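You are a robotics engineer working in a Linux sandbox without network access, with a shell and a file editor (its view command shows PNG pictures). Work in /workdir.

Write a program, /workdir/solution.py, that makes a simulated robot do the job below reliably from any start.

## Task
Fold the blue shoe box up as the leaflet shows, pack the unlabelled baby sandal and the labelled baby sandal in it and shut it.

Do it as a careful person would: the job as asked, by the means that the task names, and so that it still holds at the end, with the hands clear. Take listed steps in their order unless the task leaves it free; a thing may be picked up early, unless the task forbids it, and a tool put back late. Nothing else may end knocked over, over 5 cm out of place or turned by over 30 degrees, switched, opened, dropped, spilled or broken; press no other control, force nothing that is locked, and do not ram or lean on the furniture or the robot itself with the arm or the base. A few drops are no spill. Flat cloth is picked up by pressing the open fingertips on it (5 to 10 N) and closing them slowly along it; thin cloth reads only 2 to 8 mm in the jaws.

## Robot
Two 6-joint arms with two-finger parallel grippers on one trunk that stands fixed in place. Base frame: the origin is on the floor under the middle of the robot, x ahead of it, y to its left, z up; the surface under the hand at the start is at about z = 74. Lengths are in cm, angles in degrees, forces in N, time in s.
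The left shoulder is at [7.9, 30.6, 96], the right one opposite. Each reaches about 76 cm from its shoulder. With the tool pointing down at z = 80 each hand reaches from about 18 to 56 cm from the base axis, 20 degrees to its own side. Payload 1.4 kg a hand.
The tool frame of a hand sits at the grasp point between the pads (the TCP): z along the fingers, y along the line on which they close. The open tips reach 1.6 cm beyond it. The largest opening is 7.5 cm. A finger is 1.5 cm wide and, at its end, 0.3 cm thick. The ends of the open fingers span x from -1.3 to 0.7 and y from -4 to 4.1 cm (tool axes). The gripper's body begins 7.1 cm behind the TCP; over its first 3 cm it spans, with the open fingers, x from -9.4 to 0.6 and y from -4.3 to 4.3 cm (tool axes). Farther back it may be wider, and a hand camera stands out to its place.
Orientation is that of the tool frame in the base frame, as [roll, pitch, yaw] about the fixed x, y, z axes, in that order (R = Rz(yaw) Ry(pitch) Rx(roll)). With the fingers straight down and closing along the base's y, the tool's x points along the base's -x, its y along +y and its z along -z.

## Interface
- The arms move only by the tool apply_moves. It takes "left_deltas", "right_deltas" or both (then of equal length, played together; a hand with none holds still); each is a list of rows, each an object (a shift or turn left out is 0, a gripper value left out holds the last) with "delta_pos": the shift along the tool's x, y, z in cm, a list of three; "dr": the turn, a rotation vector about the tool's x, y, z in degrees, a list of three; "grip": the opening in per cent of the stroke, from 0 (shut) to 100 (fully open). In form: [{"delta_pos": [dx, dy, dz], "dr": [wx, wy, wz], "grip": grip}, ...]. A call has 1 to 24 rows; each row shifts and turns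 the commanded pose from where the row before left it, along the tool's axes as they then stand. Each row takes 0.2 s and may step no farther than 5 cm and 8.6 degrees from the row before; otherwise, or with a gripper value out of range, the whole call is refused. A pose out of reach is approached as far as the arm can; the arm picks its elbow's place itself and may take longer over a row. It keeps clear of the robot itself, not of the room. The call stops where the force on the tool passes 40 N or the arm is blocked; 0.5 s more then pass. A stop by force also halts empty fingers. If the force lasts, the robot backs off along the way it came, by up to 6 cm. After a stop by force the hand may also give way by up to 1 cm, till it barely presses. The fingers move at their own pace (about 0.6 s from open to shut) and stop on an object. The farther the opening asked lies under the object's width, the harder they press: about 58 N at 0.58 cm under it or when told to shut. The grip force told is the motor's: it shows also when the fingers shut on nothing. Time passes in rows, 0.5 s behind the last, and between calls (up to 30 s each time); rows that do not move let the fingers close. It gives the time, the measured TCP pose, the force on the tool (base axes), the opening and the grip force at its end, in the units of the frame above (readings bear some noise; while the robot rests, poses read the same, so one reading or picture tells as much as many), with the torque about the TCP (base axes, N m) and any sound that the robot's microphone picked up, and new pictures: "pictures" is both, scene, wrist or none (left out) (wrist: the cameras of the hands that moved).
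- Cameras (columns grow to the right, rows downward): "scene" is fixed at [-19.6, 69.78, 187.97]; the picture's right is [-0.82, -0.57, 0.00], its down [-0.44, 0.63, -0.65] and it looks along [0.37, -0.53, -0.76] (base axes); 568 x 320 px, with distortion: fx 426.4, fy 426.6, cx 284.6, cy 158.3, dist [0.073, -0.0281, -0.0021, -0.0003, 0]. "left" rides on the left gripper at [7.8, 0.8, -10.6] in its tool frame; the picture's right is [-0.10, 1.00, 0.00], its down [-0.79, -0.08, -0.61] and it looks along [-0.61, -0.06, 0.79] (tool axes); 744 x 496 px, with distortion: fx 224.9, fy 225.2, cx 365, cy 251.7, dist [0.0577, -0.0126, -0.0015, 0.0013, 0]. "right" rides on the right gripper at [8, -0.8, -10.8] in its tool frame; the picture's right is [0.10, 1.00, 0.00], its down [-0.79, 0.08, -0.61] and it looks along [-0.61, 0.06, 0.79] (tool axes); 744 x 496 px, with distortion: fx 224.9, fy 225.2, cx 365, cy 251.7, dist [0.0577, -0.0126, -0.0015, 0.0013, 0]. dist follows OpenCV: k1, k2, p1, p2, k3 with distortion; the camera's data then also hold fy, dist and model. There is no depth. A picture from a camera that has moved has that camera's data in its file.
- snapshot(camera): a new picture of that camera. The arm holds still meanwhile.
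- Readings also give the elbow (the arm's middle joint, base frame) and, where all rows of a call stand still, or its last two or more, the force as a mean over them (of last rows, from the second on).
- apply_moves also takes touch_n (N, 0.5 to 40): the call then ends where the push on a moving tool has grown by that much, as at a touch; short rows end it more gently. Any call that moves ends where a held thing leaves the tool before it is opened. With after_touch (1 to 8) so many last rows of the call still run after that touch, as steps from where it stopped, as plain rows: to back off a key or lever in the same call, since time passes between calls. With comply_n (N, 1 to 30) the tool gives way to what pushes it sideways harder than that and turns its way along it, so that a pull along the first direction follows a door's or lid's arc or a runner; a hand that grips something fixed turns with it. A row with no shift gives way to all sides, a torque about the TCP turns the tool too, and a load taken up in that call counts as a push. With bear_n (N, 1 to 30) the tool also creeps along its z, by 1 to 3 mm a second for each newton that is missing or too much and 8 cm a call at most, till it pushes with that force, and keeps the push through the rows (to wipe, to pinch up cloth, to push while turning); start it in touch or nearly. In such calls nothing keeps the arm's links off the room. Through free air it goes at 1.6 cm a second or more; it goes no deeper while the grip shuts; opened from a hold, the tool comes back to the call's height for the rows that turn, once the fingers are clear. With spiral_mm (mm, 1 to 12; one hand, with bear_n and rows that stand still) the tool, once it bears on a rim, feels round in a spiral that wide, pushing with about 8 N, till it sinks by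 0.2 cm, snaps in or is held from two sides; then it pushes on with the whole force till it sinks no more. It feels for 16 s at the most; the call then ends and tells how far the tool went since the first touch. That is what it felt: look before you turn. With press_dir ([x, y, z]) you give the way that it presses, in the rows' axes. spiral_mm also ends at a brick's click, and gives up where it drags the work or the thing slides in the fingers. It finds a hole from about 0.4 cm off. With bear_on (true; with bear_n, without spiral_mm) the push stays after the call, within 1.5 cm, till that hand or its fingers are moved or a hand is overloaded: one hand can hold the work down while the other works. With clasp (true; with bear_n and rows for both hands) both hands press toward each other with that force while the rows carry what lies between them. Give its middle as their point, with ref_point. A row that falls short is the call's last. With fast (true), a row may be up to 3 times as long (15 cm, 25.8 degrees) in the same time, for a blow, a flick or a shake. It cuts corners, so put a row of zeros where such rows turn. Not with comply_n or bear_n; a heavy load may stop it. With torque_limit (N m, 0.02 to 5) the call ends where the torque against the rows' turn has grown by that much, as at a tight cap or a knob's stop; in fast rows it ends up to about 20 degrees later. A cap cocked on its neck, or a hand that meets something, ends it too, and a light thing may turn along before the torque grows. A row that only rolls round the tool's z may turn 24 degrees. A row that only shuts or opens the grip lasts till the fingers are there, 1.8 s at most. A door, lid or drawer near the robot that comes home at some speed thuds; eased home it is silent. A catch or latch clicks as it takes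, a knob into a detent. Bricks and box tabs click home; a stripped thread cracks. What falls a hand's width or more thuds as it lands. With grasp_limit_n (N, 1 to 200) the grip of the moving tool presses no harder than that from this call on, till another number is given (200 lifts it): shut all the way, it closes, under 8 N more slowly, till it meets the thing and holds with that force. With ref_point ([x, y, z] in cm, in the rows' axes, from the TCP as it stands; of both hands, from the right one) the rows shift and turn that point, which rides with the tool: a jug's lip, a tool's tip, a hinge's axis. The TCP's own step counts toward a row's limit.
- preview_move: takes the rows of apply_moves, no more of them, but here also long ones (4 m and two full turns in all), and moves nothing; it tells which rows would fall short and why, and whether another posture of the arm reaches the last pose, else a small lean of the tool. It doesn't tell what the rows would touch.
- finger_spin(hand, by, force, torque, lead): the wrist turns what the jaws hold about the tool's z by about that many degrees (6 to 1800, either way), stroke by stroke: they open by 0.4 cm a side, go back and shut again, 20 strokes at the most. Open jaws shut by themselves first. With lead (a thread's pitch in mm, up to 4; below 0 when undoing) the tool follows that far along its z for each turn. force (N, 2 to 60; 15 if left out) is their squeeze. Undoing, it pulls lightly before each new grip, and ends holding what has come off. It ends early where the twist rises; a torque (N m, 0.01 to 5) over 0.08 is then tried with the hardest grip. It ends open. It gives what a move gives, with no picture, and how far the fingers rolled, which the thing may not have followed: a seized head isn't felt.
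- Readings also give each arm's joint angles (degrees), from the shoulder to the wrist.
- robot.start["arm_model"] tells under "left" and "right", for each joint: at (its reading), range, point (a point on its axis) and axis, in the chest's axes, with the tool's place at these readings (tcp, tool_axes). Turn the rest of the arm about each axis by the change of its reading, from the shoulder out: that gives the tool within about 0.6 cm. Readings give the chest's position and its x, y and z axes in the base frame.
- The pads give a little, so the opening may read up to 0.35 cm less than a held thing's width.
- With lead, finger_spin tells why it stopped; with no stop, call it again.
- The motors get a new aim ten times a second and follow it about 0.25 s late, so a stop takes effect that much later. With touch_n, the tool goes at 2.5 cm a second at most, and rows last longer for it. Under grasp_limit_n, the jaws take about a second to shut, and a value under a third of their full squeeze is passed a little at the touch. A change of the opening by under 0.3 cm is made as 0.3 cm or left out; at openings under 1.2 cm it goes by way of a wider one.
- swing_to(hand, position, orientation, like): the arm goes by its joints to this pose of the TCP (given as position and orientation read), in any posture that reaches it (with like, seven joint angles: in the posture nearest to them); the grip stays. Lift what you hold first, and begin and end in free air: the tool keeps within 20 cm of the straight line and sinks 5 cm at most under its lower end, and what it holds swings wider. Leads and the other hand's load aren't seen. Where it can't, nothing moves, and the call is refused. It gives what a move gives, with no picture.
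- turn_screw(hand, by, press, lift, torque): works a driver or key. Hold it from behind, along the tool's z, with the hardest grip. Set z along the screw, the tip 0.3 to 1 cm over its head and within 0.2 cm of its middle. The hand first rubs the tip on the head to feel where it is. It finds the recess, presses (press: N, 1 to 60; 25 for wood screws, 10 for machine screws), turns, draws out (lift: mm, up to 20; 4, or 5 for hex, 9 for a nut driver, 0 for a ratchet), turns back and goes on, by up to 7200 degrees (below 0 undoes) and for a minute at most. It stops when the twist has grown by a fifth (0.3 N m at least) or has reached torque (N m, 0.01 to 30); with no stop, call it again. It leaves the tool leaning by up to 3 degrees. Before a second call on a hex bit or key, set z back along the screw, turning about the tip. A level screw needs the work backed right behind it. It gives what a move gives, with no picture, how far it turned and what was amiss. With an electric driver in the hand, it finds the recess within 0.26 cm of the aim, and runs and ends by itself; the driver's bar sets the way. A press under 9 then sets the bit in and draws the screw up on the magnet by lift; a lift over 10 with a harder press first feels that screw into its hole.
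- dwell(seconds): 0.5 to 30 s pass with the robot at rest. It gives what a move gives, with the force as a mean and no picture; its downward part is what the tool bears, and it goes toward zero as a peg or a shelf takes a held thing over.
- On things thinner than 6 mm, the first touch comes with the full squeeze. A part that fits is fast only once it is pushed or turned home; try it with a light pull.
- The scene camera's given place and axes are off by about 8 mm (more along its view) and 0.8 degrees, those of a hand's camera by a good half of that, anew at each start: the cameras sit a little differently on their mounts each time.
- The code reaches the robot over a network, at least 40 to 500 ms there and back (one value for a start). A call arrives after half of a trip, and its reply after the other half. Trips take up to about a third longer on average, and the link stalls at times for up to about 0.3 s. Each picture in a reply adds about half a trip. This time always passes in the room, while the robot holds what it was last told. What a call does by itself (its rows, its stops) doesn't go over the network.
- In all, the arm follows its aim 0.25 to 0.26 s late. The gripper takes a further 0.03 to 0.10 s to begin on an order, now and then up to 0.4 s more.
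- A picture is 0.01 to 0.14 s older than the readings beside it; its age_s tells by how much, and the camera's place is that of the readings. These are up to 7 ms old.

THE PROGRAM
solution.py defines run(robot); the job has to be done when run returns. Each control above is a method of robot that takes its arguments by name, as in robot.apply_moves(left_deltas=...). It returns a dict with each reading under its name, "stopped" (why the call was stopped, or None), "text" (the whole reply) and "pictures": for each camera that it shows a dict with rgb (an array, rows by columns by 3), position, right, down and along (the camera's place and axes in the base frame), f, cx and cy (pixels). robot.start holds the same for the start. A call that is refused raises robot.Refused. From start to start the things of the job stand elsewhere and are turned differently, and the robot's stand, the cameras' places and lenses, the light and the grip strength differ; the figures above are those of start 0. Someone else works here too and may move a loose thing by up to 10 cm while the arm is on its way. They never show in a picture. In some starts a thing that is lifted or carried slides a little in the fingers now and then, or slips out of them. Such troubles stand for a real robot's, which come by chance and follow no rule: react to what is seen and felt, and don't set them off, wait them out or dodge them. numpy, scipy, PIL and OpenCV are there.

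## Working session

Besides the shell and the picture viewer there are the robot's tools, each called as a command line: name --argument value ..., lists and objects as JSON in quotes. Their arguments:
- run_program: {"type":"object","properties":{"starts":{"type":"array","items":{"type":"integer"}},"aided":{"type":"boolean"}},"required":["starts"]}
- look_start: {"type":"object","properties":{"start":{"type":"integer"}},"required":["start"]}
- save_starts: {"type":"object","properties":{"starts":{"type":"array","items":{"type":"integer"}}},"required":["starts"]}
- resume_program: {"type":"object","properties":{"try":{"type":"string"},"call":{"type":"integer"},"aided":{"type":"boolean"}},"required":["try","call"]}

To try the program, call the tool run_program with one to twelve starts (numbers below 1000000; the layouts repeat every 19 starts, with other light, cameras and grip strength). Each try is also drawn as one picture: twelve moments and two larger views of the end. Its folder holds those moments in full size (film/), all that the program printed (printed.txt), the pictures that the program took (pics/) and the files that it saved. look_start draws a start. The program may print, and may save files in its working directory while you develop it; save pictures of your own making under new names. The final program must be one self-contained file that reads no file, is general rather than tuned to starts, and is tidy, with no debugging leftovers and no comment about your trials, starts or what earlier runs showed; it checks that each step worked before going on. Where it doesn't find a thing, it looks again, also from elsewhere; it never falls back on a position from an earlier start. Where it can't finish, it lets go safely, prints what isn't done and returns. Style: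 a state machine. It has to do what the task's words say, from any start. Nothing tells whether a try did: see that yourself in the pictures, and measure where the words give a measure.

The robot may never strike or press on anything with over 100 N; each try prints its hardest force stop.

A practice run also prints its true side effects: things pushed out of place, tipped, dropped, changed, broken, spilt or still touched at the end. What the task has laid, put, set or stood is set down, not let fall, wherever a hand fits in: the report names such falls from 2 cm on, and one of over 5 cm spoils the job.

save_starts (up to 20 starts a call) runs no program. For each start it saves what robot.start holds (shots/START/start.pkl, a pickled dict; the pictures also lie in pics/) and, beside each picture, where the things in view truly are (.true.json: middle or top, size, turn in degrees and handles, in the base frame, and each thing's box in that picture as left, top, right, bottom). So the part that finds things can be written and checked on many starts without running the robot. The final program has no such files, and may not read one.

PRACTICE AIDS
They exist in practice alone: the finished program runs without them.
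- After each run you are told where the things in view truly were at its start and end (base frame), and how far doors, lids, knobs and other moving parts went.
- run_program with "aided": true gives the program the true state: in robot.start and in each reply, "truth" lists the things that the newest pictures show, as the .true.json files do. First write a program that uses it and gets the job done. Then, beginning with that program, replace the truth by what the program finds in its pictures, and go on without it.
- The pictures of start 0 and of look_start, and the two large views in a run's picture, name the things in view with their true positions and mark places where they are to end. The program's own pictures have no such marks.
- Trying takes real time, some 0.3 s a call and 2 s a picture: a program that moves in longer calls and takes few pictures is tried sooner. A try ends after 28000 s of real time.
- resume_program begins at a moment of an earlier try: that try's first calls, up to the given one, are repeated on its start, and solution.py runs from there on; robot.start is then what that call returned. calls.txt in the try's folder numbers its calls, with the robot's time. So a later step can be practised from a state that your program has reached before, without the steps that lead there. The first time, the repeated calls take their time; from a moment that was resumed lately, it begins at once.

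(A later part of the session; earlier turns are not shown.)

```bash
cd /workdir && cat s/h_job.py
```

```text
# ---------------------------------------------------------------- handling the sandals

SLOTS = (3.9, -3.0)  # where the sandals lie across the box, along its y
GRIP_HEIGHT, SHIFT, CARRY = 1.8, 5, 10.5  # fingertip heights: to take, to lay aside, to pack


def card_rims(place, names=HINGES):
    """The outlines of panels of the flat blank at this place, on the table."""
    rims = np.vstack([PANELS[name].rim[::2] for name in names])
    return (rims @ rot_z(place[2]).T)[:, :2] + place[:2]


def gap(a, b):
    return np.linalg.norm(a[:, None, :2] - b[:, :2], axis=2).min()


class Handling(Folding):
    """Finds, lifts and sets down the sandals."""

    def scout(self, hand):
        """Views of this hand's side of the table, and the sandals that they show there."""
        views, found = [], []
        for x, y in ((40, 42), (54, 40), (38, 54)):
            p = vec(x, y * SIDE[hand], self.level(21))
            self.arms.travel(hand, *upright(hand, p, 0, 8), height=self.level(14), grip=7.5, rest=2)
            views.append(self.view(hand))
            found += [sandal for sandal in see_sandals(views[-1], self.level(0))
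                      if sandal.p[1] * SIDE[hand] > 12 and sandal.area < 160
                      and max(abs(self.box.local(sandal.p))) > 9]
            if found and len(views) > 1:
                break
        return views, sorted(found, key=lambda sandal: abs(sandal.area - 82))

    def hand_heading(self, hand, sandal):
        """The heading along a sandal that needs the least roll of the wrist."""
        return outward(hand, sandal.p) + wrap(sandal.heading - outward(hand, sandal.p), 180)

    def above(self, hand, sandal, height):
        return upright(hand, sandal.p + UP * height, self.hand_heading(hand, sandal))

    def lift(self, hand, sandal, height):
        """Looks at a sandal till it lies under the hand, takes it and raises it."""
        arms = self.arms
        for _ in range(4):
            arms.travel(hand, *self.above(hand, sandal, 12.5), height=self.level(12), grip=7.5, rest=2)
            seen = see_sandals(self.view(hand), self.level(0))
            require(seen, 'a sandal is not where it was')
            before, sandal = sandal, min(seen, key=lambda s: np.linalg.norm(s.p - sandal.p))
            self.note('sandal %s %.0f a%.0f' % (sandal.p.round(1), sandal.heading, sandal.area), hand, sandals=True)
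            if (np.linalg.norm(sandal.p - before.p) < 2
                    and abs(wrap(sandal.heading - before.heading, 180)) < 20):
                break
        p, R = self.above(hand, sandal, GRIP_HEIGHT)
        p = p + UP * max(4 * abs(R[2, 1]) - 1, 0)
        arms.travel(hand, *backed(hand, p, R, 8)[0])
        arms.follow(hand, backed(hand, p, R, 6, 4.5, 3, 1.5, 0.5, 0), rest=2)
        self.note('around', hand, sandals=True)
        require(arms.at(hand)[2] < p[2] + 1.8, 'the fingers landed on a sandal')
        arms.jaws(hand, 0, grasp_limit_n=25)
        self.taken = hand, p, R
        arms.follow(hand, raised(hand, p, R, *sweep(1, height - GRIP_HEIGHT, 2.5)))
        self.note('lifted', hand, sandals=True)
        require(arms.width[hand] > 2, 'the jaws missed a sandal')

    def set_down(self, hand, p, R):
        """Lowers the sandal till it rests, and lets go."""
        arms = self.arms
        stops = raised(hand, p, R, *sweep(max(arms.at(hand)[2] - p[2], 2), 2, 2), 1, 0.4, 0)
        arms.follow(hand, stops + [(p, R, -2 * UP)], rest=2)
        self.note('down', hand, sandals=True)
        if arms.at(hand)[2] > p[2] + 3.2:
            arms.follow(hand, stops[::-1])
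            raise Trouble('a sandal meets something on its way down')
        arms.jaws(hand, 6.4, grasp_limit_n=200)
        self.taken = None
        arms.follow(hand, backed(hand, p, R, 1, 3, 6, 9, 11), rest=2)

    def in_the_way(self, hand, sandal, margin=0):
        """Whether a sandal lies where the blank slides, the hands fold or the lid will stand."""
        start = self.box.place
        path = np.vstack([card_rims(start + (WORK_PLACE - start) * part) for part in (0, 0.3, 0.7)])
        work = np.vstack([card_rims(WORK_PLACE), card_rims(WORK_PLACE - (0, 8, 0), FRONT_PANELS)])
        if gap(sandal.spine(), path) < 3 + margin or gap(sandal.spine(), work) < 6.5 + margin:
            return True
        p, R = self.above(hand, sandal, GRIP_HEIGHT)
        return gap(p - np.outer((0, 9, 18), R[:, 2]), card_rims(PACK_PLACE, ['lid'])) < 8.5 + margin

    def free_spot(self, hand, views):
        """A place for a sandal on bare table, out of the way and within easy reach."""
        footprint = np.mgrid[-8:9:2, -6:7:2, 0:1].reshape(3, -1).T
        spots = [Sandal(vec(x, y * SIDE[hand], self.level(0)), heading, 0)
                 for x in range(36, 65, 2) for y in range(26, 60, 2) for heading in (0, 90)]
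        spots.sort(key=lambda spot: np.linalg.norm(spot.p - shoulder(hand)) + spot.heading / 20)
        bare = [cv2.dilate((view.table | view.green).astype(np.uint8), np.ones((9, 9)))
                for view in views]
        for spot in spots:
            points = spot.p + footprint @ rot_z(spot.heading).T
            seen = np.max([view.at(mask, points[None]) for view, mask in zip(views, bare)], 0)
            if seen.mean() > 0.97 and not self.in_the_way(hand, spot, 1):
                return spot
        raise Trouble('there is no room to lay a sandal aside')

    def lay_aside(self, hand):
        """Moves the sandal on this side out of the way, if it is in it."""
        for _ in range(4):
            views, sandals = self.scout(hand)
            self.note('scouted %s' % [(s.p.round(1), round(s.heading)) for s in sandals], hand, sandals=True)
            if not sandals or not self.in_the_way(hand, sandals[0]):
                self.go_home(hand)
                return
            spot = self.free_spot(hand, views)
            self.lift(hand, sandals[0], SHIFT)
            self.arms.line(hand, *self.above(hand, spot, SHIFT))
            self.set_down(hand, *self.above(hand, spot, GRIP_HEIGHT))
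        raise Trouble('a sandal stays in the way')

    def contents(self):
        """The sandals that lie in the box; two that touch show as one of twice the area."""
        self.hover('right', 0, 0, 15, 90)
        inside = [sandal for sandal in see_sandals(self.look('right'), self.level(0))
                  if max(abs(self.box.local(sandal.p))) < 9]
        self.note('contents %s' % [(fmt(self.box.local(s.p)), round(s.heading - self.box.yaw), round(s.area)) for s in inside], 'right', sandals=True)
        return inside

    def stow(self, hand, sandal, slot):
        """Carries a sandal past the raised lid and sets it down in the box."""
        arms, box = self.arms, self.box
        self.lift(hand, sandal, CARRY)
        if hand == 'left':
            for y in (33, 3):
                arms.line(hand, *upright(hand, vec(35, y, self.level(CARRY)), -90))
        arms.line(hand, *upright(hand, box.at(0, slot, CARRY), box.yaw), rest=2)
        self.look(hand)
        require(arms.width[hand] > 2, 'a sandal slipped out of the jaws')
        self.set_down(hand, *upright(hand, box.at(0, slot, GRIP_HEIGHT + CARD), box.yaw))
        self.go_home(hand)


# ---------------------------------------------------------------- the state machine

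class State(Enum):
    """Each state is worked by the method of Job that bears its name."""
    SEARCH = 'finding the blank'
    CALIBRATE = 'calibrating the arms'
    LAY_OUT = 'laying the blank out'
    FAR_SIDE = 'folding the far side up'
    NEAR_SIDE = 'folding the near side up'
    EARS = 'turning the ears in'
    FRONT = 'folding and locking the front wall'
    BACK = 'folding the back wall up'
    WINGS = 'folding the wings of the lid'
    FLAP = 'folding the flap of the lid'
    PACK = 'packing the sandals'
    SHUT = 'shutting the lid'
    DONE = 'done'


class Job(Handling):
    """The states; each checks its result and gives the state that follows."""

    def search(self):
        for hand in SIDE:
            self.arms.swing(hand, HOME[hand], DOWN)
        self.locate(range(-180, 180, 6))
        if abs(self.box.yaw) > 90:
            x, y, yaw = self.box.place
            self.arms.mirror()
            self.calibration = Calibration(self.arms)
            self.box.put((x, -y, wrap(180 - yaw)))
        return State.CALIBRATE

    def calibrate(self):
        self.survey()
        return State.LAY_OUT

    def lay_out(self):
        for hand in SIDE:
            self.lay_aside(hand)
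        self.overview()
        self.go_home('right')
        self.place_blank((0.8, 1.3, 2.2))
        self.survey()
        return State.FAR_SIDE

    def loosen_far_side(self):
        """Holds the far side down and pries the rest of the blank up."""
        self.hold(FAR_HOLD)
        self.look_at(NEAR_PRY)
        self.pry(NEAR_PRY, 30, (19, 33))
        self.release()

    def loosen_near_side(self):
        """Holds the near side down, clear of the table's edge, and lifts the far side."""
        standing = self.box.angles['far side']
        self.take(FAR_SIDE, {})
        self.drag(FAR_SIDE, INLAND_PLACE)
        self.hold(NEAR_HOLD)
        self.box.put(INLAND_PLACE)
        self.bend(FAR_SIDE, [{'near side': a, 'far side': standing - a * 0.66}
                             for a in sweep(0, 46, 4)], flat='near side')
        self.lift_hold()
        self.arms.line('left', self.box.at(-12, 24, 9), self.arms.axes('left'))
        self.go_home('left')
        self.drag(FAR_SIDE, WORK_PLACE)
        self.leave(FAR_SIDE)
        self.go_home('right')

    def fold_side(self, name, loosen):
        hold, stroke = RAISING[name]
        self.place_blank()
        if self.box.angles[name] < 5:
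            loosen()
            self.box.angles[name] = 10
            self.save('ajar_' + name.split()[0])
        self.hold(hold)
        for attempt in range(4):
            self.look_at(stroke, scan(name, range(0, 121, 15)))
            angle = self.box.angles[name]
            if angle > 80:
                self.box.angles.update({ear: -8 for ear in PANELS if PANELS[ear].parent == name})
                self.release()
                return
            require(angle >= 5 or not attempt, 'the %s lies flat again' % name)
            self.crease(stroke, max(angle, 9))
        raise Trouble('the %s does not stay up' % name)

    def far_side(self):
        self.fold_side('far side', self.loosen_far_side)
        return State.NEAR_SIDE

    def near_side(self):
        self.fold_side('near side', self.loosen_near_side)
        return State.EARS

    def ears(self):
        self.place_blank()
        self.hold(EAR_HOLD, 14)
        for _ in range(3):
            for pinch in EARS:
                name, side = pinch.panel, PANELS[pinch.panel].parent
                if self.box.angles[name] < 68:
                    turns = sweep(max(self.box.angles[name], 15), 147, 6)
                    leans = np.interp(turns, (15, 50), (88 + pinch.way % 90, 88))
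                    self.swing_by(pinch, [{name: a, side: b} for a, b in zip(turns, leans)],
                                  back=abs(turns - 90).argmin())
            self.overview(*(scan(pinch.panel, (-10, 15, 40, 65, 85, 105)) for pinch in EARS))
            if all(self.box.angles[pinch.panel] >= 68 for pinch in EARS):
                self.release()
                return State.FRONT
        raise Trouble('an ear does not stay in')

    def loosen_front(self):
        """Tips the blank forward by an ear, so that the table creases the front wall."""
        self.swing_by(EARS[0], [{'base': a, 'front wall': a} for a in sweep(0, 38, 4)], back=0)
        self.box.angles['front wall'] = 12

    def front(self):
        arms, box = self.arms, self.box
        self.place_blank()
        self.look_at_front()
        if box.angles['front wall'] < 20 and self.look_at_front(-20) < 1.2:
            self.loosen_front()
            require(self.look_at_front(-20) > 0.9, 'the front wall lies flat again')
            self.save('ajar_front')
        self.go_home('right')
        self.hold(FRONT_HOLD)
        if box.angles['front wall'] < 80:
            self.look_at_front(-20)
            arms.clicks = 0
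            self.roll_front()
            self.save('rolled')
            for _ in range(4):
                if arms.clicks < 2:
                    self.lock_front()
            self.withdraw('right')
            self.look_at_front()
            require(arms.clicks >= 2 or box.angles['front wall'] >= 80, 'the tabs do not go home')
        box.angles.update({name: 90 for name in HINGES if 'front' in name or 'side' in name
                           or name in ('wall top', 'inner wall')})
        self.release()
        return State.BACK

    def back(self):
        """Tips the tray so that the flap can be taken, and swings the back wall up by it."""
        arms, box = self.arms, self.box
        self.turn_tray(39.5, -12.5, -6, 20)
        poses = [self.grasp(FLAP, {'base': 0, 'back wall': a, 'lid': a / 12, 'flap': -a / 12})
                 for a in sweep(24, 90, 6)]
        arms.travel('left', *backed('left', *poses[0], 8)[0], height=self.level(14), grip=7.5)
        arms.follow('left', backed('left', *poses[0], 6, 4, 2, 0, -1), rest=1)
        self.turn_tray(39.5, -12.5, -6)
        self.pinch(FLAP, poses[0])
        arms.follow('left', poses)
        box.angles.update({'back wall': 25, 'lid': 3})
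        arms.wait(10)
        self.note('back up', 'left')
        arms.follow('left', poses[1:][::-1])
        self.withdraw('left')
        self.look_at_lid(scan('back wall', range(2, 60, 6)))
        require(box.angles['back wall'] > 15, 'the back wall lies flat again')
        return State.WINGS

    def wings(self):
        for _ in range(3):
            self.arms.travel('left', BEHIND_LID, DOWN)
            self.turn_tray(41.5, -17, 22, np.clip(49 - sum(map(self.box.angles.get, SWAYING)), 0, 25))
            for pinch in WINGS:
                if self.box.angles[pinch.panel] < 78:
                    turns = sweep(max(self.box.angles[pinch.panel], 0), 147, 6)
                    self.swing_by(pinch, [{pinch.panel: a} for a in turns],
                                  back=abs(turns - 87).argmin(), clear=10)
                    self.arms.travel('left', BEHIND_LID, DOWN)
            self.turn_tray(39.5, -12.5, -20)
            self.look_at_lid(*(scan(pinch.panel, range(0, 106, 15)) for pinch in WINGS))
            if all(self.box.angles[pinch.panel] >= 78 for pinch in WINGS):
                return State.FLAP
        raise Trouble('a wing does not stay up')

    def flap(self):
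        self.turn_tray(39.5, -12.5, -20)
        start = max(self.box.angles['flap'], 0)
        states = [{'flap': start, 'back wall': a} for a in sweep(self.box.angles['back wall'], 50, 6)]
        states += [{'flap': a, 'back wall': 50 - a / 7} for a in sweep(start, 120, 6)]
        self.arms.travel('left', BEHIND_LID, DOWN)
        self.swing_by(FLAP, states, back=-9, seconds=3)
        self.box.angles['back wall'] = states[0]['back wall']
        self.look_at_lid(scan('flap', range(0, 106, 15)))
        require(self.box.angles['flap'] > 50, 'the flap does not stay folded')
        self.go_home('left')
        self.turn_tray(*PACK_PLACE)
        self.leave_front()
        return State.PACK

    def pack(self):
        hands, box = sorted(SIDE, key=self.arms.real), self.box
        for _ in range(6):
            inside = self.contents()
            if sum(sandal.area for sandal in inside) > 135:
                return State.SHUT
            across = box.local(inside[0].p)[1] if inside else 0
            if inside and (abs(across) < 1.6 or abs(wrap(inside[0].heading - box.yaw, 180)) > 25):
                self.stow('right', inside[0], SLOTS[0])
                continue
            self.go_home('right')
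            for hand in hands[::-1] if inside else hands:
                sandals = self.scout(hand)[1]
                if sandals:
                    self.stow(hand, sandals[0], SLOTS[int(across > 0)])
                    break
                self.go_home(hand)
            else:
                raise Trouble('a sandal is nowhere to be seen')
        raise Trouble('the sandals do not lie in the box')

    def shut(self):
        box = self.box
        self.look_at_lid(*OPEN_LID)
        self.go_home('left')
        self.hover('right', 0, -10, 14, 90, 10, grip=4)
        self.look('right')
        self.lower_lid()
        if self.tuck_flap():
            self.press_lid(4)
        box.angles.update({name: 90 for name in HINGES if name != 'base'})
        self.go_home('right')
        self.hover('left', -14, -2, 18, 0, 10)
        self.look('left', [dict(zip(LID_PANELS, angles)) for angles in LID_STATES])
        self.go_home('left')
        require(box.angles['lid'] > 86, 'the lid does not stay shut')
        return State.DONE

    def let_go(self):
        """Sets down what is carried and takes the hands clear, the one that holds the box last."""
        holder = 'left' if self.held else 'right'
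        failures = Trouble, self.arms.robot.Refused
        if self.taken and self.arms.width[self.taken[0]] > 2:
            hand, p, R = self.taken
            with suppress(*failures):
                self.arms.travel(hand, *backed(hand, p, R, 9)[0], height=self.clearance())
                self.set_down(hand, p, R)
        for hand in (OTHER[holder], holder):
            with suppress(*failures):
                if hand == 'right' and self.tray is not None:
                    self.turn_tray(*self.tray[:3])
            with suppress(*failures):
                if hand == 'left' and self.held:
                    self.lift_hold()
                else:
                    self.withdraw(hand)
            with suppress(*failures):
                self.go_home(hand)
            with suppress(*failures):
                self.arms.swing(hand, HOME[hand], DOWN)
        self.held = self.tray = self.taken = None
        self.box.angles['base'] = 0

    def work(self, state):
        """Goes from state to state; one that fails is begun anew after a fresh look."""
        failures, lost = Counter(), False
        while state is not State.DONE:
            try:
                self.save(state, lost)
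                if lost and state is not State.SEARCH:
                    self.locate(range(-72, 73, 6))
                state, lost = getattr(self, state.name.lower())(), False
            except (Trouble, self.arms.robot.Refused) as trouble:
                print('%s: %s' % (state.value, trouble))
                self.note('TROUBLE %s: %s' % (state.name, trouble))
                self.let_go()
                failures[state], lost = failures[state] + 1, True
                if failures[state] > 6:
                    left = list(State)[list(State).index(state):-1]
                    print('Not done: ' + ', '.join(step.value for step in left))
                    return
        print('The sandals are packed and the box is shut.')


def run(robot):
    Job(robot).work(State.SEARCH)
```

```bash
cd /workdir && cat s/g_fold.py
```

```text
# ---------------------------------------------------------------- folding card

MOST_GIVE = 11.5  # an arm that stays farther behind its command counts as blocked


class Folding(Workplace):
    """The ways in which the hands hold, slide and fold the card."""

    def hold(self, hold, force=22):
        self.hover('left', hold.x, hold.y, 9, *hold[2:], grip=0)
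        self.look('left')
        p = self.box.at(hold.x, hold.y, CARD)
        self.held = p, self.pose('left', p, *hold[2:])
        while np.linalg.norm(self.arms.order('left', TIP, *self.held, -force * UP)[0] - p) > MOST_GIVE:
            force -= 1
        self.arms.follow('left', landing(*self.held, force), rest=2)
        self.note('held %d' % force, 'left')
        require(np.linalg.norm(self.arms.at('left') - p) < 2.5, 'the fingers missed the card')

    def lift_hold(self):
        p, R = self.held
        self.arms.follow('left', [(p, R, -4 * UP)] + raised('left', p, R, 0, 2, 5))
        self.held = None

    def release(self):
        """Takes the free hand away, then the one that holds."""
        self.go_home('right')
        self.lift_hold()
        self.go_home('left')

    def slide(self, goal):
        """Drags the blank to a place with the fingertips of both hands."""
        arms, box, start = self.arms, self.box, self.box.place
        spots = {'left': vec(-2, 22, CARD), 'right': vec(-2, -13.5, CARD)}

        def stop(hand, part, force=None):
            x, y, yaw = start + (goal - start) * part
            p = vec(x, y, box.origin[2]) + rot_z(yaw) @ spots[hand]
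            return p, within_reach(hand, p, facing(-85 * SIDE[hand], 5), margin=14), force

        for hand in reversed(SIDE):
            p, R, _ = stop(hand, 0)
            arms.travel(hand, p + 3 * UP, R, height=self.clearance(), grip=0)
        ways = {hand: stop(hand, 1)[0] - stop(hand, 0)[0] for hand in SIDE}
        pulls = {hand: 3 * way / max(np.linalg.norm(way), 1) for hand, way in ways.items()}
        parts = sweep(0, 1, 1.2 / max(*map(np.linalg.norm, ways.values()), 1))
        plan = [(0, 0, 0), (0, 3, 0), (0, 5, 0), (0, 5, 0)] + [(part, 5, 1) for part in parts]
        arms.play({hand: [arms.order(hand, TIP, *stop(hand, part, pull * pulls[hand] - press * UP))
                          for part, press, pull in plan] for hand in SIDE}, rest=2)
        lifts = {hand: (arms.at(hand), arms.axes(hand)) for hand in SIDE}
        arms.play({hand: [arms.order(hand, TIP, p, R, -3 * UP)]
                   + [arms.order(hand, TIP, p + z * UP, R) for z in (0, 1.5, 4, 8, 11)]
                   for hand, (p, R) in lifts.items()})
        near, far = lifts['right'][0], lifts['left'][0]
        box.yaw = bearing(far - near) - 90
        box.origin[:2] = (near - box.axes @ spots['right'])[:2]
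        self.go_home('left')

    def place_blank(self, tolerance=(1.8, 2.5, 4.5)):
        """Brings the blank to where it is folded, unless it lies there."""
        for leniency in (1, 1, 1.1, 1.2, 1.4, 1.6, 1.8):
            if np.all(abs(self.box.place - WORK_PLACE) < vec(*tolerance) * leniency):
                return
            if self.box.angles['far side'] > 60:
                self.take(FAR_SIDE, {})
                self.drag(FAR_SIDE, WORK_PLACE)
                self.leave(FAR_SIDE)
            else:
                self.slide(WORK_PLACE + 0.2 * (WORK_PLACE - self.box.place))
            try:
                self.overview()
                self.go_home('right')
            except Trouble:
                self.locate(range(-60, 61, 6))
        raise Trouble('the blank does not slide to where it can be folded')

    def arc(self, stroke):
        """The point on the hinge, the way from it at any angle, and the tool axes at any lean."""
        box, out = self.box, self.box.axes @ stroke.out
        return (box.at(*stroke.hinge, CARD), lambda angle: vec(*cos_sin(angle)) @ [out, UP],
                lambda lean: box.axes @ stroke.axes(lean))

    def look_at(self, stroke, *scans):
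        hinge, way, leaning = self.arc(stroke)
        above = hinge + way(0) * (stroke.length - 2) + 11 * UP
        self.arms.travel('right', above, within_reach('right', above, leaning(0)),
                         height=self.level(9), grip=7.5, rest=2)
        self.look('right', *scans)

    def touch_down(self, stroke, R, opening):
        """Sets the finger on the table beside the edge; gives its depth and the force to bear."""
        arms, hand, pad = self.arms, 'right', stroke.pad(opening)
        hinge, way, _ = self.arc(stroke)
        start = hinge + way(0) * (stroke.length + 1.4)
        arms.travel(hand, start + 6 * UP, R, pad, grip=opening)
        arms.follow(hand, landing(start, R, 6), pad, rest=2)
        sunk = (start - arms.at(hand, pad))[2]
        return UP * min(sunk, 0.9), UP * (-3.5 if sunk < 0.9 else 0)

    def pry(self, stroke, top, leans):
        """Carries an edge up on the shut fingers by friction and back, which leaves a crease ajar.

        The fingers lean over the card, from the first lean to the second, to keep their bite.
        """
        arms, hand, pad, length = self.arms, 'right', stroke.pad(0), stroke.length
        hinge, way, leaning = self.arc(stroke)
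        depth, bear = self.touch_down(stroke, leaning(leans[0]), 0)
        to_hold = self.held[0] - hinge - way(0) * length
        aside = way(0) - to_hold / (to_hold @ way(0))

        def stop(angle, force, gap=0, bear=0):
            return (hinge - depth + way(angle) * (length + gap),
                    leaning(np.interp(angle, (0, top), leans)), bear + (aside - way(angle)) * force)

        arms.follow(hand, [stop(0, force, gap, bear) for gap, force in
                           ((1, 0), (0.4, 1.5), (0, 3), (0, 4.5), (0, 6))], pad, rest=2)
        self.note('pushed %.2f' % depth[2], hand, pad)
        for angles in ((0, 1, 2, 4, 6, 9, 12), sweep(15, top, 3)):
            arms.follow(hand, [stop(a, 6) for a in angles], pad)
            self.note('pried', hand, pad)
            if np.linalg.norm(arms.at(hand, pad) + depth - hinge) < length - 2.5:
                break
        else:
            arms.wait(8)
            angles = sweep(top - 3, 3, 4)
            arms.follow(hand, [stop(a, 3 + 3 * a / top) for a in angles], pad)
        arms.follow(hand, [stop(angles[-1], 1), stop(angles[-1], 0, 2), stop(angles[-1], 0, 3)], pad)
        arms.line(hand, arms.at(hand) + 7 * UP, leaning(0))

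    def crease(self, stroke, first):
        """Gets behind a panel that is ajar and folds it far over, so that it stays upright."""
        arms, hand, length, pad = self.arms, 'right', stroke.length, stroke.pad(3)
        hinge, way, leaning = self.arc(stroke)
        R, middle = leaning(-5), max(first - 15, 60)

        def behind(angle):
            return hinge + way(angle) * (length - 2.2)

        if first < 60:
            depth, _ = self.touch_down(stroke, R, 7.5)

            def under(angle):
                return hinge - depth + way(angle) * length - UP * min(2.2, angle / 22 + 0.6)

            arms.follow(hand, [(under(9) + way(0) * 1.2, R), (under(first) + way(0) * 0.5, R)]
                        + [(under(a), R, -way(0) * np.interp(a, (9, 18, 40, 70), (3, 6.5, 6.5, 3.5)))
                           for a in sweep(first, middle - 5, 5)], stroke.pad(7.5))
        else:
            arms.travel(hand, behind(middle) + way(0) * 3, R, pad, height=self.level(10), grip=3)
        self.note('half', hand, stroke.pad(7.5))
        arms.follow(hand, [(behind(a), R, way(a + 90) * 3.5) for a in sweep(middle, 140, 9)]
                    + [(behind(143), R, -way(0) * push * 0.4 - UP * push) for push in (6, 9, 12.5)],
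                    pad, grip=3)
        arms.wait(10)
        self.note('creased', hand, pad)
        arms.follow(hand, [(behind(140), R, -UP * 5)]
                    + [(behind(a), R) for a in (135, 120, 105, 90, 72)]
                    + [(behind(72) + UP * z, R) for z in (2, 5)], pad)

    def grasp(self, pinch, angles, flat=None):
        """Place and axes of the tool on the pinched panel at these hinge angles."""
        p, R = self.box.on_panel(pinch.panel, pinch.x, pinch.y, angles, flat)
        return p, R @ pinch.axes

    def pinch(self, pinch, pose):
        self.arms.follow(pinch.hand, [pose], grip=0, rest=4)
        self.note('pinched', pinch.hand)
        require(0.07 < self.arms.width[pinch.hand] < 0.9, 'the jaws missed the ' + pinch.panel)

    def take(self, pinch, state, clear=8):
        """Looks at a panel from this far off and pinches it, in the tool axes of a state."""
        arms, hand = self.arms, pinch.hand
        arms.travel(hand, *backed(hand, *self.grasp(pinch, state), clear)[0],
                    height=self.level(10), grip=pinch.opening, rest=2)
        self.look(hand)
        pose = self.grasp(pinch, state)
        arms.follow(hand, backed(hand, self.grasp(pinch, {})[0], pose[1], *sweep(clear - 2, 0, 2)),
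                    rest=1)
        self.pinch(pinch, pose)

    def bend(self, pinch, states, back=0, seconds=10, flat=None):
        """Takes the hinges through the states by a pinched panel, and back to one of them."""
        poses = [self.grasp(pinch, state, flat) for state in states]
        self.arms.follow(pinch.hand, poses)
        self.arms.wait(seconds)
        self.note('bent', pinch.hand)
        self.arms.follow(pinch.hand, poses[back:][::-1])
        self.box.angles.update(states[back])

    def drag(self, pinch, goal):
        """Slides the blank to a place by a pinched panel."""
        start, stops = self.box.place, []
        for part in sweep(0, 1, 0.15):
            self.box.put(start + (goal - start) * part)
            stops.append(self.grasp(pinch, {}))
        self.arms.follow(pinch.hand, stops, rest=2)
        self.arms.settle(pinch.hand, *stops[-1])

    def leave(self, pinch, clear=8):
        stops = backed(pinch.hand, *self.grasp(pinch, {}), 0, 0, 0, *sweep(2, clear - 1, 3))
        self.arms.follow(pinch.hand, stops, grip=4)

    def swing_by(self, pinch, states, back, clear=8, seconds=10):
        self.take(pinch, states[0], clear)
        self.bend(pinch, states, back, seconds)
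        self.leave(pinch, clear)

    def look_at_front(self, y=-11):
        """Sees how the front is folded; gives the height of the inner wall's edge."""
        self.hover('right', -1, y, 13, 0, 8)
        self.look('right', FRONT_STATES)
        return self.box.on_panel('inner wall', 0, -22.8)[0][2] - self.level(0)

    def roll_front(self):
        """Folds the inner wall over the ears, one finger inside and one outside the front wall."""
        arms, box = self.arms, self.box

        def stop(y, finger, front, over, lean, ahead, up):
            over = max(over, box.angles['wall top'] + box.angles['inner wall'])
            state = {'front wall': front, 'wall top': over * 0.7, 'inner wall': over * 0.3}
            p, R = box.on_panel('inner wall', -4, y, state)
            axes = box.axes @ facing(0, 0, lean)
            return p - R[:, 2] * 0.15 - axes @ finger, axes, box.axes @ vec(0, ahead, up)

        wedge = vec(0, 0.7, -1.3)
        R = box.axes @ facing(0, 0, 38)
        p = box.at(-4, -23.6, 0.1)
        arms.travel('right', p + 6 * UP, R, height=self.level(9), grip=0)
        arms.follow('right', [(p + z * UP, R) for z in (4, 2.4, 1.4, 0.7, 0.3, 0, 0)]
                    + [stop(-22.8, wedge, *row) for row in (
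                        (0, 12, 38, 1.5, 0), (3, 19, 38, 2, 1), (7, 26, 38, 2.2, 1.5),
                        (12, 32, 38, 2.4, 1.6), (18, 35, 36, 2.4, 1.2), (26, 35, 33, 2.2, 0.7),
                        (35, 35, 30, 2.2, 0.3))], rest=1)
        self.note('lifted', 'right')
        for opening, *row in (
                (2, 48, 35, 24, 2, 0), (4, 60, 35, 20, 2, -0.3), (6, 72, 35, 16, 2, -0.5),
                (7.5, 82, 35, 14, 2.2, -0.8), (7.5, 87, 43, 14, 3, -2), (7.5, 87, 55, 14, 2.5, -3.5),
                (7.5, 87, 68, 14, 2, -4), (7.5, 87, 80, 14, 1.8, -4.2), (7.5, 87, 92, 14, 1.5, -4.5),
                (6.8, 87, 104, 13, 1.5, -4.5), (5.8, 87, 116, 10, 1.5, -4.5), (5, 88, 128, 6, 1.5, -4),
                (4.2, 88, 140, 2, 1.5, -3.5), (3.2, 89, 152, 0, 1.5, -3)):
            arms.follow('right', [stop(-20.7, vec(0, opening / 2, 0), *row)], grip=opening, rest=1)
            self.note('roll %d %d' % tuple(row[:2]), 'right', TIP + vec(0, opening / 2, 0), every=3)

    def lock_front(self):
        """Pinches the inner wall in, then presses it down with the palm between slack jaws."""
        arms, box = self.arms, self.box
        R = box.axes @ facing(0, -20)

        def work(opening, *rows, **options):
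            stops = [(box.at(-5.5, -8.75, z) + R @ (PALM - TIP), R, box.axes @ vec(0, 1.5, -press))
                     for z, press in rows]
            arms.follow('right', stops, PALM, grip=opening, rest=3, **options)
            self.note('lock %s' % opening, 'right')
            require(arms.width['right'] > 0.4, 'the jaws missed the front wall')

        work(3, (4, 0))
        work(1.6, (4, 0), (4, 0), (3.4, 0))
        work(0, (3.4, 0), grasp_limit_n=40)
        work(1.05, (3, 0), (2.6, 0), *((2.2, press) for press in (3, 8, 14, 20, 24)))
        for opening in (1.05, 2):
            if arms.clicks < 2:
                arms.wait(3)
                work(0, (2.2, 24))
                work(opening, (2.2, 24))
        work(3, (2.2, 10), (2.6, 0), (4, 0), grasp_limit_n=200)

    def on_front(self):
        p, R = self.grasp(FRONT, {'front wall': 90})
        return p + R[:, 1] * 0.3, R

    def take_front(self):
        """Grips the tray by its front wall."""
        arms = self.arms
        if self.tray is None:
            arms.travel('right', *backed('right', *self.on_front(), 8)[0], height=self.level(11),
                        grip=5, rest=2)
            self.look('right')
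            arms.follow('right', backed('right', *self.on_front(), 6, 4, 2, 0), rest=1)
            arms.jaws('right', 0)
            require(0.4 < arms.width['right'] < 1.3, 'the jaws missed the front wall')
            self.tray = np.r_[self.box.place, 0]

    def turn_tray(self, x, y, yaw, tip=0):
        """Slides the tray to a place by its front wall, tips it forward and bears on it."""
        self.take_front()
        box, start, goal, stops = self.box, self.tray, vec(x, y, yaw, tip), []
        for part in sweep(0, 1, 1 / max(*abs(goal - start) / vec(2, 2, 4, 4), 1)):
            *box.origin[:2], box.yaw, box.angles['base'] = start + (goal - start) * part
            stops.append(self.on_front())
        self.tray = goal
        self.arms.follow('right', stops + [(*stops[-1], -UP * push) for push in (2, 5, 8)], rest=1)
        self.note('turned', 'right')
        require(self.arms.width['right'] > 0.4, 'the front wall slipped out of the jaws')

    def leave_front(self):
        self.box.put(self.tray[:3])
        self.box.angles['base'], self.tray = 0, None
        self.arms.follow('right', [self.on_front()])
        self.withdraw('right')

    def look_at_lid(self, *scans):
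        self.hover('left', -13, 21, max(self.box.top() + 4, 19), 0, 10)
        self.look('left', *scans)

    def on_lid(self, back, lid, along, push, pull=0):
        """A stop for the left fingers on the lid's outer face, or behind its end while it is low."""
        box, angles = self.box, {'back wall': back, 'lid': lid}
        R = box.axes @ facing(0, 0, -25)
        p, axes = box.on_panel('lid', -4, 15.72 + along, angles)
        p = p - axes[:, 2] * 0.3
        if back + lid < 81:
            p = box.on_panel('lid', -4, 32.98, angles)[0] + R @ vec(0, 1.2, 3)
        return p, within_reach('left', p, R), axes[:, 2] * push - box.axes[:, 1] * pull

    def on_front_of(self, *places):
        """Stops for the right fingers, which point down at the front of the box."""
        return [(self.box.at(0, y, z), self.box.axes @ facing(90, 45)) for y, z in places]

    def lower_lid(self):
        """Swings the back wall up and the lid half over, while the right fingers stop the box."""
        arms, box = self.arms, self.box
        back, lid = box.angles['back wall'], box.angles['lid']

        def over(first, last):
            return [self.on_lid(90, a, np.interp(a, (lid, lid + 30), (14.3, 11)), 1)
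                    for a in sweep(first, last, 6)]

        arms.follow('right', self.on_front_of((-13, 11), (-11.5, 4), (-9.3, 3.5)), HEEL)
        p, R, _ = self.on_lid(back, lid, 14.3, 0)
        starts = [p + box.axes @ vec(0, y, z) for y, z in ((4, 9), (3, 4), (2, 0))]
        starts = [(start, within_reach('left', start, R)) for start in starts]
        arms.travel('left', *starts[0], height=self.clearance(), grip=0)
        arms.follow('left', starts + [self.on_lid(a, lid, 14.3, 0.7) for a in sweep(back, 90, 6)]
                    + over(lid, max(lid, 38)), rest=1)
        self.note('half', 'left')
        arms.follow('right', self.on_front_of((-13, 4), (-16, 6), (-17, 12), (-16, 19)), HEEL)
        arms.follow('left', over(max(lid, 38), 51), rest=2)
        box.angles.update({'back wall': 90, 'lid': 52})
        self.note('lowered', 'left')

    def tuck_flap(self):
        """The right fingers push the flap in behind the front wall while the left lower the lid."""
        arms, box = self.arms, self.box

        def on_flap(lid, flap, along, push=0, gap=0.1):
            p, R = box.on_panel('flap', 0, 32.98 + along, {'back wall': 90, 'lid': lid, 'flap': flap})
            return p - R[:, 2] * gap, box.axes @ facing(90, 45), R[:, 2] * push

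        self.look('right')
        _, y, z = box.local(arms.at('left') - box.on_panel('lid', 0, 15.72, {'back wall': 90})[0]
                            + box.origin)
        lid, flap = bearing(vec(z, -y)) + 1.5, min(box.angles['flap'], 68)
        require(40 < lid < 64, 'the lid is not under the fingers')
        arms.follow('right', [on_flap(lid, flap, 4.4, gap=gap) for gap in (4, 1.5)], HEEL, rest=1)
        self.note('before %.0f %.0f' % (lid, flap), 'right', HEEL)
        arms.follow('right', [on_flap(lid + 5 * part, flap + (117 - flap) * part, 4.4, 2.5 * part)
                              for part in sweep(0, 1, 0.125)], HEEL, rest=1)
        self.note('folded', 'right', HEEL)
        rows = [(a, np.interp(a, (66, 76), (117, 108)), np.interp(a, (lid + 5, 70), (4.4, 3.4)), 2.5)
                for a in sweep(lid + 5, 76, 2)]
        arms.play({'left': [arms.order('left', TIP, *self.on_lid(90, row[0] - 1, 11, 1.8, 1))
                            for row in rows],
                   'right': [arms.order('right', HEEL, *on_flap(*row)) for row in rows]}, rest=2)
        self.note('tucked', 'right', HEEL)
        height = box.local(arms.at('right', HEEL))[2]
        arms.play({'left': [arms.order('left', TIP, *self.on_lid(90, 78, 11, 2))] * 2,
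                   'right': [arms.order('right', HEEL, *stop)
                             for stop in [on_flap(76, 95, 3.4), *self.on_front_of((-13, 11))]]})
        return height < 10

    def press_lid(self, force):
        """Presses the lid down with the left fingers and lifts them off."""
        self.arms.follow('left', [self.on_lid(90, lid, 11, push) for lid, push in
                                  ((80, 2.5), (83, 3), (86, 3), (88, 3), (89, force))], rest=3)
        self.arms.wait(5)
        self.note('pressed', 'left')
        self.arms.follow('left', backed('left', *self.on_lid(90, 90, 11, 0)[:2], 0, 2, 6, 12))
```

```bash
cd /workdir && cat s/f_hands.py s/b_arms.py
```

```text
# ---------------------------------------------------------------- where the hands work

HOME = {hand: vec(30, 40 * side, 92) for hand, side in SIDE.items()}
BEHIND_LID = vec(30, 34, 100)
WORK_PLACE, INLAND_PLACE, PACK_PLACE = vec(39.5, -12.5, 0), vec(43.5, -12.5, 0), vec(39, -9, -30)
LOOKOUTS = (('right', vec(37, -8, 96), 20), ('right', vec(44, -24, 96), 50),
            ('left', vec(42, 12, 98), -50), ('right', vec(30, -24, 98), 0))


class Hold(NamedTuple):
    """Where the shut left fingers press the card on the table, in the box frame."""
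    x: float
    y: float
    heading: float
    tilt: float = 0
    lean: float = 0


class Stroke(NamedTuple):
    """The right fingers swing an edge up about a hinge, in the box frame."""
    hinge: tuple
    edge: tuple
    heading: float
    tilt: float = 0

    @property
    def length(self):
        return np.linalg.norm(vec(*self.edge) - self.hinge)

    @property
    def out(self):
        return vec(*(vec(*self.edge) - self.hinge), 0) / self.length

    def pad(self, opening):
        """The end of the finger that is farther from the hinge, in tool axes."""
        return TIP + vec(0.6, self.out @ rot_z(self.heading)[:, 1] * opening / 2, 0)

    def axes(self, lean):
        """Tool axes with the top leaning this far toward the hinge."""
        return from_rotvec(np.cross(self.out, UP) * lean) @ facing(self.heading, self.tilt)


class Pinch(NamedTuple):
    """Where the jaws take a panel, and which way the fingers point, on the flat blank.

    With face 1 the tool's y points up from the blank, with face -1 down.
    """
    hand: str
    panel: str
    x: float
    y: float
    way: float
    face: int
    opening: float = 5

    @property
    def axes(self):
        y, z = UP * self.face, rot_z(self.way)[:, 0]
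        return np.column_stack([np.cross(y, z), y, z])


FAR_HOLD = Hold(12.3, 6.5, 70)
NEAR_PRY = Stroke((8.6, -4), (-15.3, -4), 90, 4)
NEAR_HOLD = Hold(-10.8, 4, -100, 18, 10)
FAR_SIDE = Pinch('right', 'far side', 12.6, -4, 160, 1)
RAISING = {'far side': (Hold(-3, 7, 30, 0, -20), Stroke((8.6, -4), (15.3, -4), 90, 15)),
           'near side': (Hold(1.5, 6.5, -30, 25, -21), Stroke((-8.6, -4), (-15.3, -4), 90, 15))}
EAR_HOLD = Hold(0, 35, 10)
EARS = (Pinch('right', 'near front ear', -12.9, -12.5, 0, 1),
        Pinch('right', 'far front ear', 12.9, -12.5, 180, 1),
        Pinch('right', 'far back ear', 12.9, 12.5, 190, -1),
        Pinch('right', 'near back ear', -12.9, 12.5, 0, -1))
FRONT_HOLD = Hold(-0.5, 4.5, -10, 20, -14)
FRONT = Pinch('right', 'front wall', 0, -12.4, 90, 1)
WINGS = (Pinch('left', 'far wing', 12.2, 28.8, -105, -1, 6.5),
         Pinch('left', 'near wing', -12.2, 28.8, -75, 1, 6.5))
FLAP = Pinch('left', 'flap', -2.5, 36.1, -60, -1, 7.5)
SWAYING = 'back wall', 'lid'  # once raised, these rest at another angle after every touch
FRONT_PANELS = 'front wall', 'wall top', 'inner wall'
FRONT_STATES = [dict(zip(FRONT_PANELS, angles)) for angles in (
    (0, 0, 0), (12, 2, 0), (25, 15, 0), (50, 20, 5), (50, 28, 30), (50, 28, 57), (55, 50, 55),
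    (90, 90, 90))]
LID_PANELS = 'back wall', 'lid', 'flap'
LID_STATES = [(90, 90, 90), (90, 80, 90), (88, 68, 60), (88, 68, 30), (88, 58, 45)] + [
    (back, lid, 60) for back in range(25, 91, 13) for lid in (35, 50)]
OPEN_LID = [[{'back wall': back, 'lid': lid} for back in range(16, 91, 9) for lid in (3, 25, 47)]]


def scan(name, angles):
    return [{name: angle} for angle in angles]


def landing(p, R, force):
    """Stops that come down gently on p and then press on it."""
    return ([(p + z * UP, R) for z in (6, 3.8, 2.4, 1.6, 1, 0.5, 0)]
            + [(p, R, -push * UP) for push in (2, 4, 7, 11, 16) if push < force]
            + [(p, R, -force * UP)])


def backed(hand, p, R, *distances):
    """Stops at these distances behind a pose of the fingertips."""
    places = [p - R[:, 2] * distance for distance in distances]
    return [(place, within_reach(hand, place, R, margin=3)) for place in places]


def raised(hand, p, R, *heights):
    """Stops at these heights above a pose of the fingertips."""
    return [(p + z * UP, within_reach(hand, p + z * UP, R)) for z in heights]


def upright(hand, p, heading, tilt=0):
    """A stop with the tool as upright as the reach allows."""
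    return p, within_reach(hand, p, facing(heading, tilt))


# ---------------------------------------------------------------- looking and moving about

class Workplace:
    """What is known of the arms and the box, and the moves that all steps share."""

    def __init__(self, robot):
        self.arms = Arms(robot)
        self.calibration = Calibration(self.arms)
        self.box = Box(*WORK_PLACE, self.calibration.table)
        self.held = None  # the pose of the left fingers while they press the blank down
        self.tray = None  # where the right hand has the tray while it grips the front wall
        self.taken = None  # the hand that carries a sandal, and where that lay

    def view(self, hand):
        rgb, _ = self.arms.picture(hand)
        return View(rgb, self.calibration.camera(hand, self.arms.joints(hand)))

    def fit(self, view, angles, place=None, loose=()):
        """Fits the box to a view, from its known place or from another."""
        box = self.box if place is None else Box(*place, self.level(0))
        camera = view.camera.within(box.origin, box.axes)
        swing = np.r_[np.radians(np.cross(UP, camera.p)), UP] * 4
        shift = 1.5 if self.tray is None else 0.5
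        spread = vec(shift, shift, 0.3, 0.5, 0.5, 0.1) if self.calibration.views else vec(3, 3, 3, 5, 5, 1)
        slack = {name: 3 for name in HINGES if angles[name]}
        slack.update(dict.fromkeys(SWAYING if angles['back wall'] else (), 5))
        slack.update(dict.fromkeys(loose, 8))
        return Fit(view, camera, angles, np.diag(spread ** 2) + np.outer(swing, swing), slack,
                   NEAR_REACHES if place is None else FAR_REACHES)

    def adopt(self, hand, view, fit):
        """Places the box so that it lies to the fingertips as the fit says."""
        box, tip, turn = self.box, self.arms.at(hand), fit.camera.R @ view.camera.R.T
        box.yaw = bearing(turn[0])
        box.origin[:2] = (tip - box.axes @ (fit.camera.p + turn @ (tip - view.camera.p)))[:2]
        if box.angles['back wall']:
            box.angles.update({name: fit.angles[name] for name in SWAYING})

    def look(self, hand, *scans):
        """Updates the box's place from a new picture; each scan lists guesses at hinge angles."""
        view, angles = self.view(hand), dict(self.box.angles)
        back = angles['back wall']
        fit = max((self.fit(view, {**angles, 'back wall': back + more})
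                   for more in ((0, -9, 9) if back else (0,))), key=score_of)
        for guesses in scans:
            fit = max((self.fit(view, {**angles, **guess}, loose=guess) for guess in guesses),
                      key=score_of)
            angles.update({name: fit.angles[name] for name in guesses[0]})
        self.seen(hand, fit, angles, scans)
        if fit.good:
            self.box.angles = angles
            self.adopt(hand, view, fit)
        require(fit.good or (not scans and (self.held or self.tray is not None)),
                'the box is not where it was')
        return view

    def locate(self, yaws):
        """Searches the table for the box, from one lookout after another."""
        views, box = [View(*self.arms.picture('scene'))], self.box
        guesses = range(14, 91, 9) if box.angles['back wall'] else [0]
        for hand, p, heading in LOOKOUTS:
            self.arms.travel(hand, *upright(hand, p, heading, 12), height=self.clearance(), grip=7.5,
                             rest=2)
            views.append(self.view(hand))
            places = best_places(views, box.angles, self.level(0), np.arange(22, 66, 2),
                                 np.arange(-36, 20, 2), yaws)
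            turned = [entry for entry in places if abs(wrap(entry[1][2] - places[0][1][2])) > 90]
            fit = max((self.fit(views[-1], {**box.angles, 'back wall': guess}, place)
                       for _, place in places[:3] + turned[:3] for guess in guesses), key=score_of)
            self.seen(hand, fit, fit.angles, places[:2] + turned[:1])
            if fit.good:
                self.adopt(hand, views[-1], fit)
            self.go_home(hand)
            if fit.good:
                return
        raise Trouble('the box is nowhere to be seen')

    def survey(self):
        """Calibrates both arms on the flat blank."""
        arms, calibration, box = self.arms, self.calibration, self.box
        calibration.places.append(box.place)
        for hand in SIDE:
            for along, height, tilt, roll in ((8, 19, 5, 0), (8, 12, 20, 60), (0, 10, 10, -60),
                                              (16, 10, 0, 10)):
                p = box.at(0, along, height)
                away = rot_z(outward(hand, p))[:, 0]
                R = facing(outward(hand, p), tilt) @ rot_z(-roll)
                for p in p + np.outer(range(7, -20, -1), away):
                    if p[0] < 54 and joint_margin(inverse(hand, p - R @ TIP, R)) > 5:
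                        break
                arms.travel(hand, p, R, grip=7.5, rest=2)
                calibration.add_view(hand, arms.joints(hand), arms.picture(hand)[0])
            self.go_home(hand)
        require(calibration.solve(), 'the views of the blank do not agree')
        arms.offset = {hand: calibration.errors[hand][:6] for hand in SIDE}
        self.box = Box(*calibration.places[-1], calibration.table)

    def level(self, height):
        return self.box.origin[2] + height

    def clearance(self):
        """The height at which fingertips pass over the box."""
        return self.level(max(self.box.top() + 3.5, 10))

    def go_home(self, hand):
        height = self.clearance() if hand == 'left' else 0
        self.arms.travel(hand, HOME[hand], DOWN, height=max(height, self.level(14)))

    def pose(self, hand, p, heading, tilt=0, lean=0):
        """Tool axes with a heading in the box frame, tilted further where the reach needs it."""
        return within_reach(hand, p, facing(self.box.yaw + heading, tilt, lean))

    def hover(self, hand, x, y, z, heading, tilt=0, lean=0, grip=7.5):
        p = self.box.at(x, y, z)
        self.arms.travel(hand, p, self.pose(hand, p, heading, tilt, lean),
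                         height=min(self.clearance(), p[2]), grip=grip, rest=2)

    def overview(self, *scans):
        self.hover('right', 3, -1, 16, 10, 5)
        self.look('right', *scans)

    def withdraw(self, hand):
        """Opens the jaws a little and draws the hand back along its fingers."""
        arms = self.arms
        arms.follow(hand, backed(hand, arms.at(hand), arms.axes(hand), 0, 0, 0, 3, 6, 8),
                    grip=arms.width[hand] + 3, grasp_limit_n=200)

# ---------------------------------------------------------------- moving the arms

FLIP = np.diag([1.0, -1.0, 1.0])


def read_pose(reply, hand):
    turn = Rotation.from_euler('xyz', reply[hand + '_orientation'], degrees=True)
    return vec(*reply[hand + '_position']), turn.as_matrix()


def euler(R):
    return Rotation.from_matrix(R).as_euler('xyz', degrees=True).tolist()


def blend(a, b, part):
    """The pose that lies this part of the way from a to b."""
    return a[0] + (b[0] - a[0]) * part, a[1] @ from_rotvec(to_rotvec(a[1].T @ b[1]) * part)


def rows_between(a, b, step=4.8, turn=8.4):
    return int(max(np.linalg.norm(b[0] - a[0]) / step,
                   np.linalg.norm(to_rotvec(a[1].T @ b[1])) / turn)) + 1


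class Arms:
    """Moves the hands in true poses, which differ from the readings by joint offsets.

    With `mirrored` set, left and right change places in all that goes in or out.
    """

    def __init__(self, robot):
        self.robot, self.mirrored, self.clicks = robot, False, 0
        self.offset = {hand: np.zeros(6) for hand in SIDE}
        self.take(robot.start)
        self.sent = dict(self.read)

    def mirror(self):
        self.mirrored = True
        self.take(self.reply)
        self.sent = {hand: self.reflect(self.sent[OTHER[hand]]) for hand in SIDE}

    def real(self, hand):
        return OTHER[hand] if self.mirrored else hand

    def reflect(self, pose):
        return (FLIP @ pose[0], FLIP @ pose[1] @ FLIP) if self.mirrored else pose

    def take(self, reply):
        self.reply = reply
        self.clicks += reply.get('heard', '').count('click')
        self.read = {h: self.reflect(read_pose(reply, self.real(h))) for h in SIDE}
        self.width = {h: reply[self.real(h) + '_width'] for h in SIDE}

    def joints(self, hand):
        return inverse(hand, *self.read[hand])

    def true_pose(self, hand, pose):
        return forward(hand, inverse(hand, *pose) + self.offset[hand])

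    def at(self, hand, point=TIP):
        p, R = self.true_pose(hand, self.read[hand])
        return p + R @ point

    def axes(self, hand):
        return self.true_pose(hand, self.read[hand])[1]

    def order(self, hand, point, p, R, force=None):
        """The pose to ask for so that the tool point rests at p and exerts the force.

        At the end of its reach the tool is rolled or tilted by a few degrees.
        """
        roll = inverse(hand, p - R @ point, R)[5] - self.offset[hand][5]
        R = R @ rot_z(np.sign(roll) * np.clip(abs(roll) + 3 - JOINT_MAX[5], 0, 14))
        for axes in tilted(hand, p, R, 14):
            q = inverse(hand, p - axes @ point, axes)
            if force is not None:
                q = q + joint_give(hand, q, point, force)
            if joint_margin(q - self.offset[hand]) >= 0.5:
                return forward(hand, q - self.offset[hand])
        raise Trouble('the %s hand cannot reach its goal' % self.real(hand))

    def swing(self, hand, p, R):
        pose = self.order(hand, TIP, p, R)
        p, R = self.reflect(pose)
        self.take(self.robot.swing_to(hand=self.real(hand), position=p.tolist(),
                                      orientation=euler(R)))
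        self.sent[hand] = pose

    def rows(self, chain, grip):
        """The rows that lead through a chain of poses; grip is an opening in cm."""
        chain = [self.reflect(pose) for pose in chain]
        jaws = {} if grip is None else {'grip': min(grip / 7.5, 1) * 100}
        return [{'delta_pos': (a[1].T @ (b[0] - a[0])).tolist(),
                 'dr': to_rotvec(a[1].T @ b[1]).tolist(), **jaws} for a, b in zip(chain, chain[1:])]

    def play(self, paths, grip=None, rest=0, **options):
        """Sends the hands through equally long lists of poses, and rests for some rows."""
        chains = {hand: [self.sent[hand]] for hand in paths}
        for goals in zip(*paths.values()):
            legs = {hand: (chains[hand][-1], goal) for hand, goal in zip(paths, goals)}
            count = max(rows_between(*leg) for leg in legs.values())
            for hand, leg in legs.items():
                chains[hand] += [blend(*leg, (i + 1) / count) for i in range(count)]
        for first in range(0, len(chains[hand]) + rest - 1, 24):
            parts = {hand: (chain + chain[-1:] * rest)[first:first + 25]
                     for hand, chain in chains.items()}
            rows = {self.real(hand) + '_deltas': self.rows(parts[hand], grip) for hand in paths}
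            self.take(self.robot.apply_moves(**rows, **options))
            self.sent.update({hand: part[-1] for hand, part in parts.items()})
            if self.reply['stopped']:
                self.recover(paths)
                first += np.argmin([np.linalg.norm(p - self.sent[hand][0]) for p, _ in parts[hand]])
                self.play({hand: chain[first:] or chain[-1:] for hand, chain in chains.items()},
                          grip, rest, **options)
                return
            if any('reach' in key for key in self.reply):
                self.sent.update({hand: self.read[hand] for hand in paths})
                raise Trouble('a move fell short')

    def recover(self, moved):
        """A stop relaxes both arms; the one that held still takes up its push again.

        Only a stop because something left the jaws is passed over: the steps check their grip.
        """
        why, before, self.sent = self.reply['stopped'], self.sent, dict(self.read)
        require('held thing' in why, 'a move ended early: ' + why)
        for hand in set(SIDE) - set(moved):
            self.play({hand: [blend(self.read[hand], before[hand], part) for part in (0.4, 0.7, 1)]})

    def follow(self, hand, stops, point=TIP, **options):
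        """Takes a tool point through stops of (place, axes) or (place, axes, force)."""
        self.play({hand: [self.order(hand, point, *stop) for stop in stops]}, **options)

    def settle(self, hand, p, R, point=TIP):
        """Makes up for what friction has left the hand short of p, along the table."""
        aim = p
        for _ in range(2):
            short = (p - self.at(hand, point)) * (1, 1, 0)
            if np.linalg.norm(short) > 0.4:
                aim = aim + short / max(np.linalg.norm(short) / 1.5, 1)
                self.follow(hand, [(aim, R)], point, rest=2)

    def line(self, hand, p, R, **options):
        """Goes straight to p, while the tool turns the way that the joints allow."""
        start, goal = self.sent[hand], self.order(hand, TIP, p, R)
        a, b = inverse(hand, *start), inverse(hand, *goal)
        count = max(rows_between(start, goal, 3, 7), int(abs(b - a)[5] / 7))
        self.play({hand: [(blend(start, goal, part)[0], forward(hand, a + (b - a) * part)[1])
                          for part in np.arange(1, count + 1) / count]}, **options)

    def travel(self, hand, p, R, point=TIP, height=0, **options):
        """Goes to p by the joints, with the fingertips at least this high on the way."""
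        start, goal = self.sent[hand], self.order(hand, point, p, R)
        marks = [inverse(hand, *start)]
        for pose in (start, goal):
            tip = pose[0] + pose[1] @ TIP
            if tip[2] < height:
                tip[2] = height
                lifted = within_reach(hand, tip, pose[1], margin=2)
                marks.append(inverse(hand, tip - lifted @ TIP, lifted))
        marks.append(inverse(hand, *goal))
        path = []
        for a, b in zip(marks, marks[1:]):
            count = max(rows_between(forward(hand, a), forward(hand, b), 4.3, 7.5),
                        int(abs(b - a).max() / 8) + 1)
            path += [forward(hand, a + (b - a) * (i + 1) / count) for i in range(count)]
        self.play({hand: path}, **options)

    def jaws(self, hand, opening, **options):
        self.play({hand: [self.sent[hand]]}, grip=opening, rest=2, **options)

    def wait(self, seconds):
        self.take(self.robot.dwell(seconds=seconds))

    def picture(self, name):
        """A new picture of a hand's camera or of the scene, with its camera."""
        real = self.real(name) if name in SIDE else name
        shot = self.robot.snapshot(camera=real)['pictures'][real]
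        return self.seen(shot)

    def seen(self, shot):
        camera = Camera.of(shot)
        if self.mirrored:
            return np.ascontiguousarray(shot['rgb'][:, ::-1]), camera.mirrored()
        return shot['rgb'], camera
```

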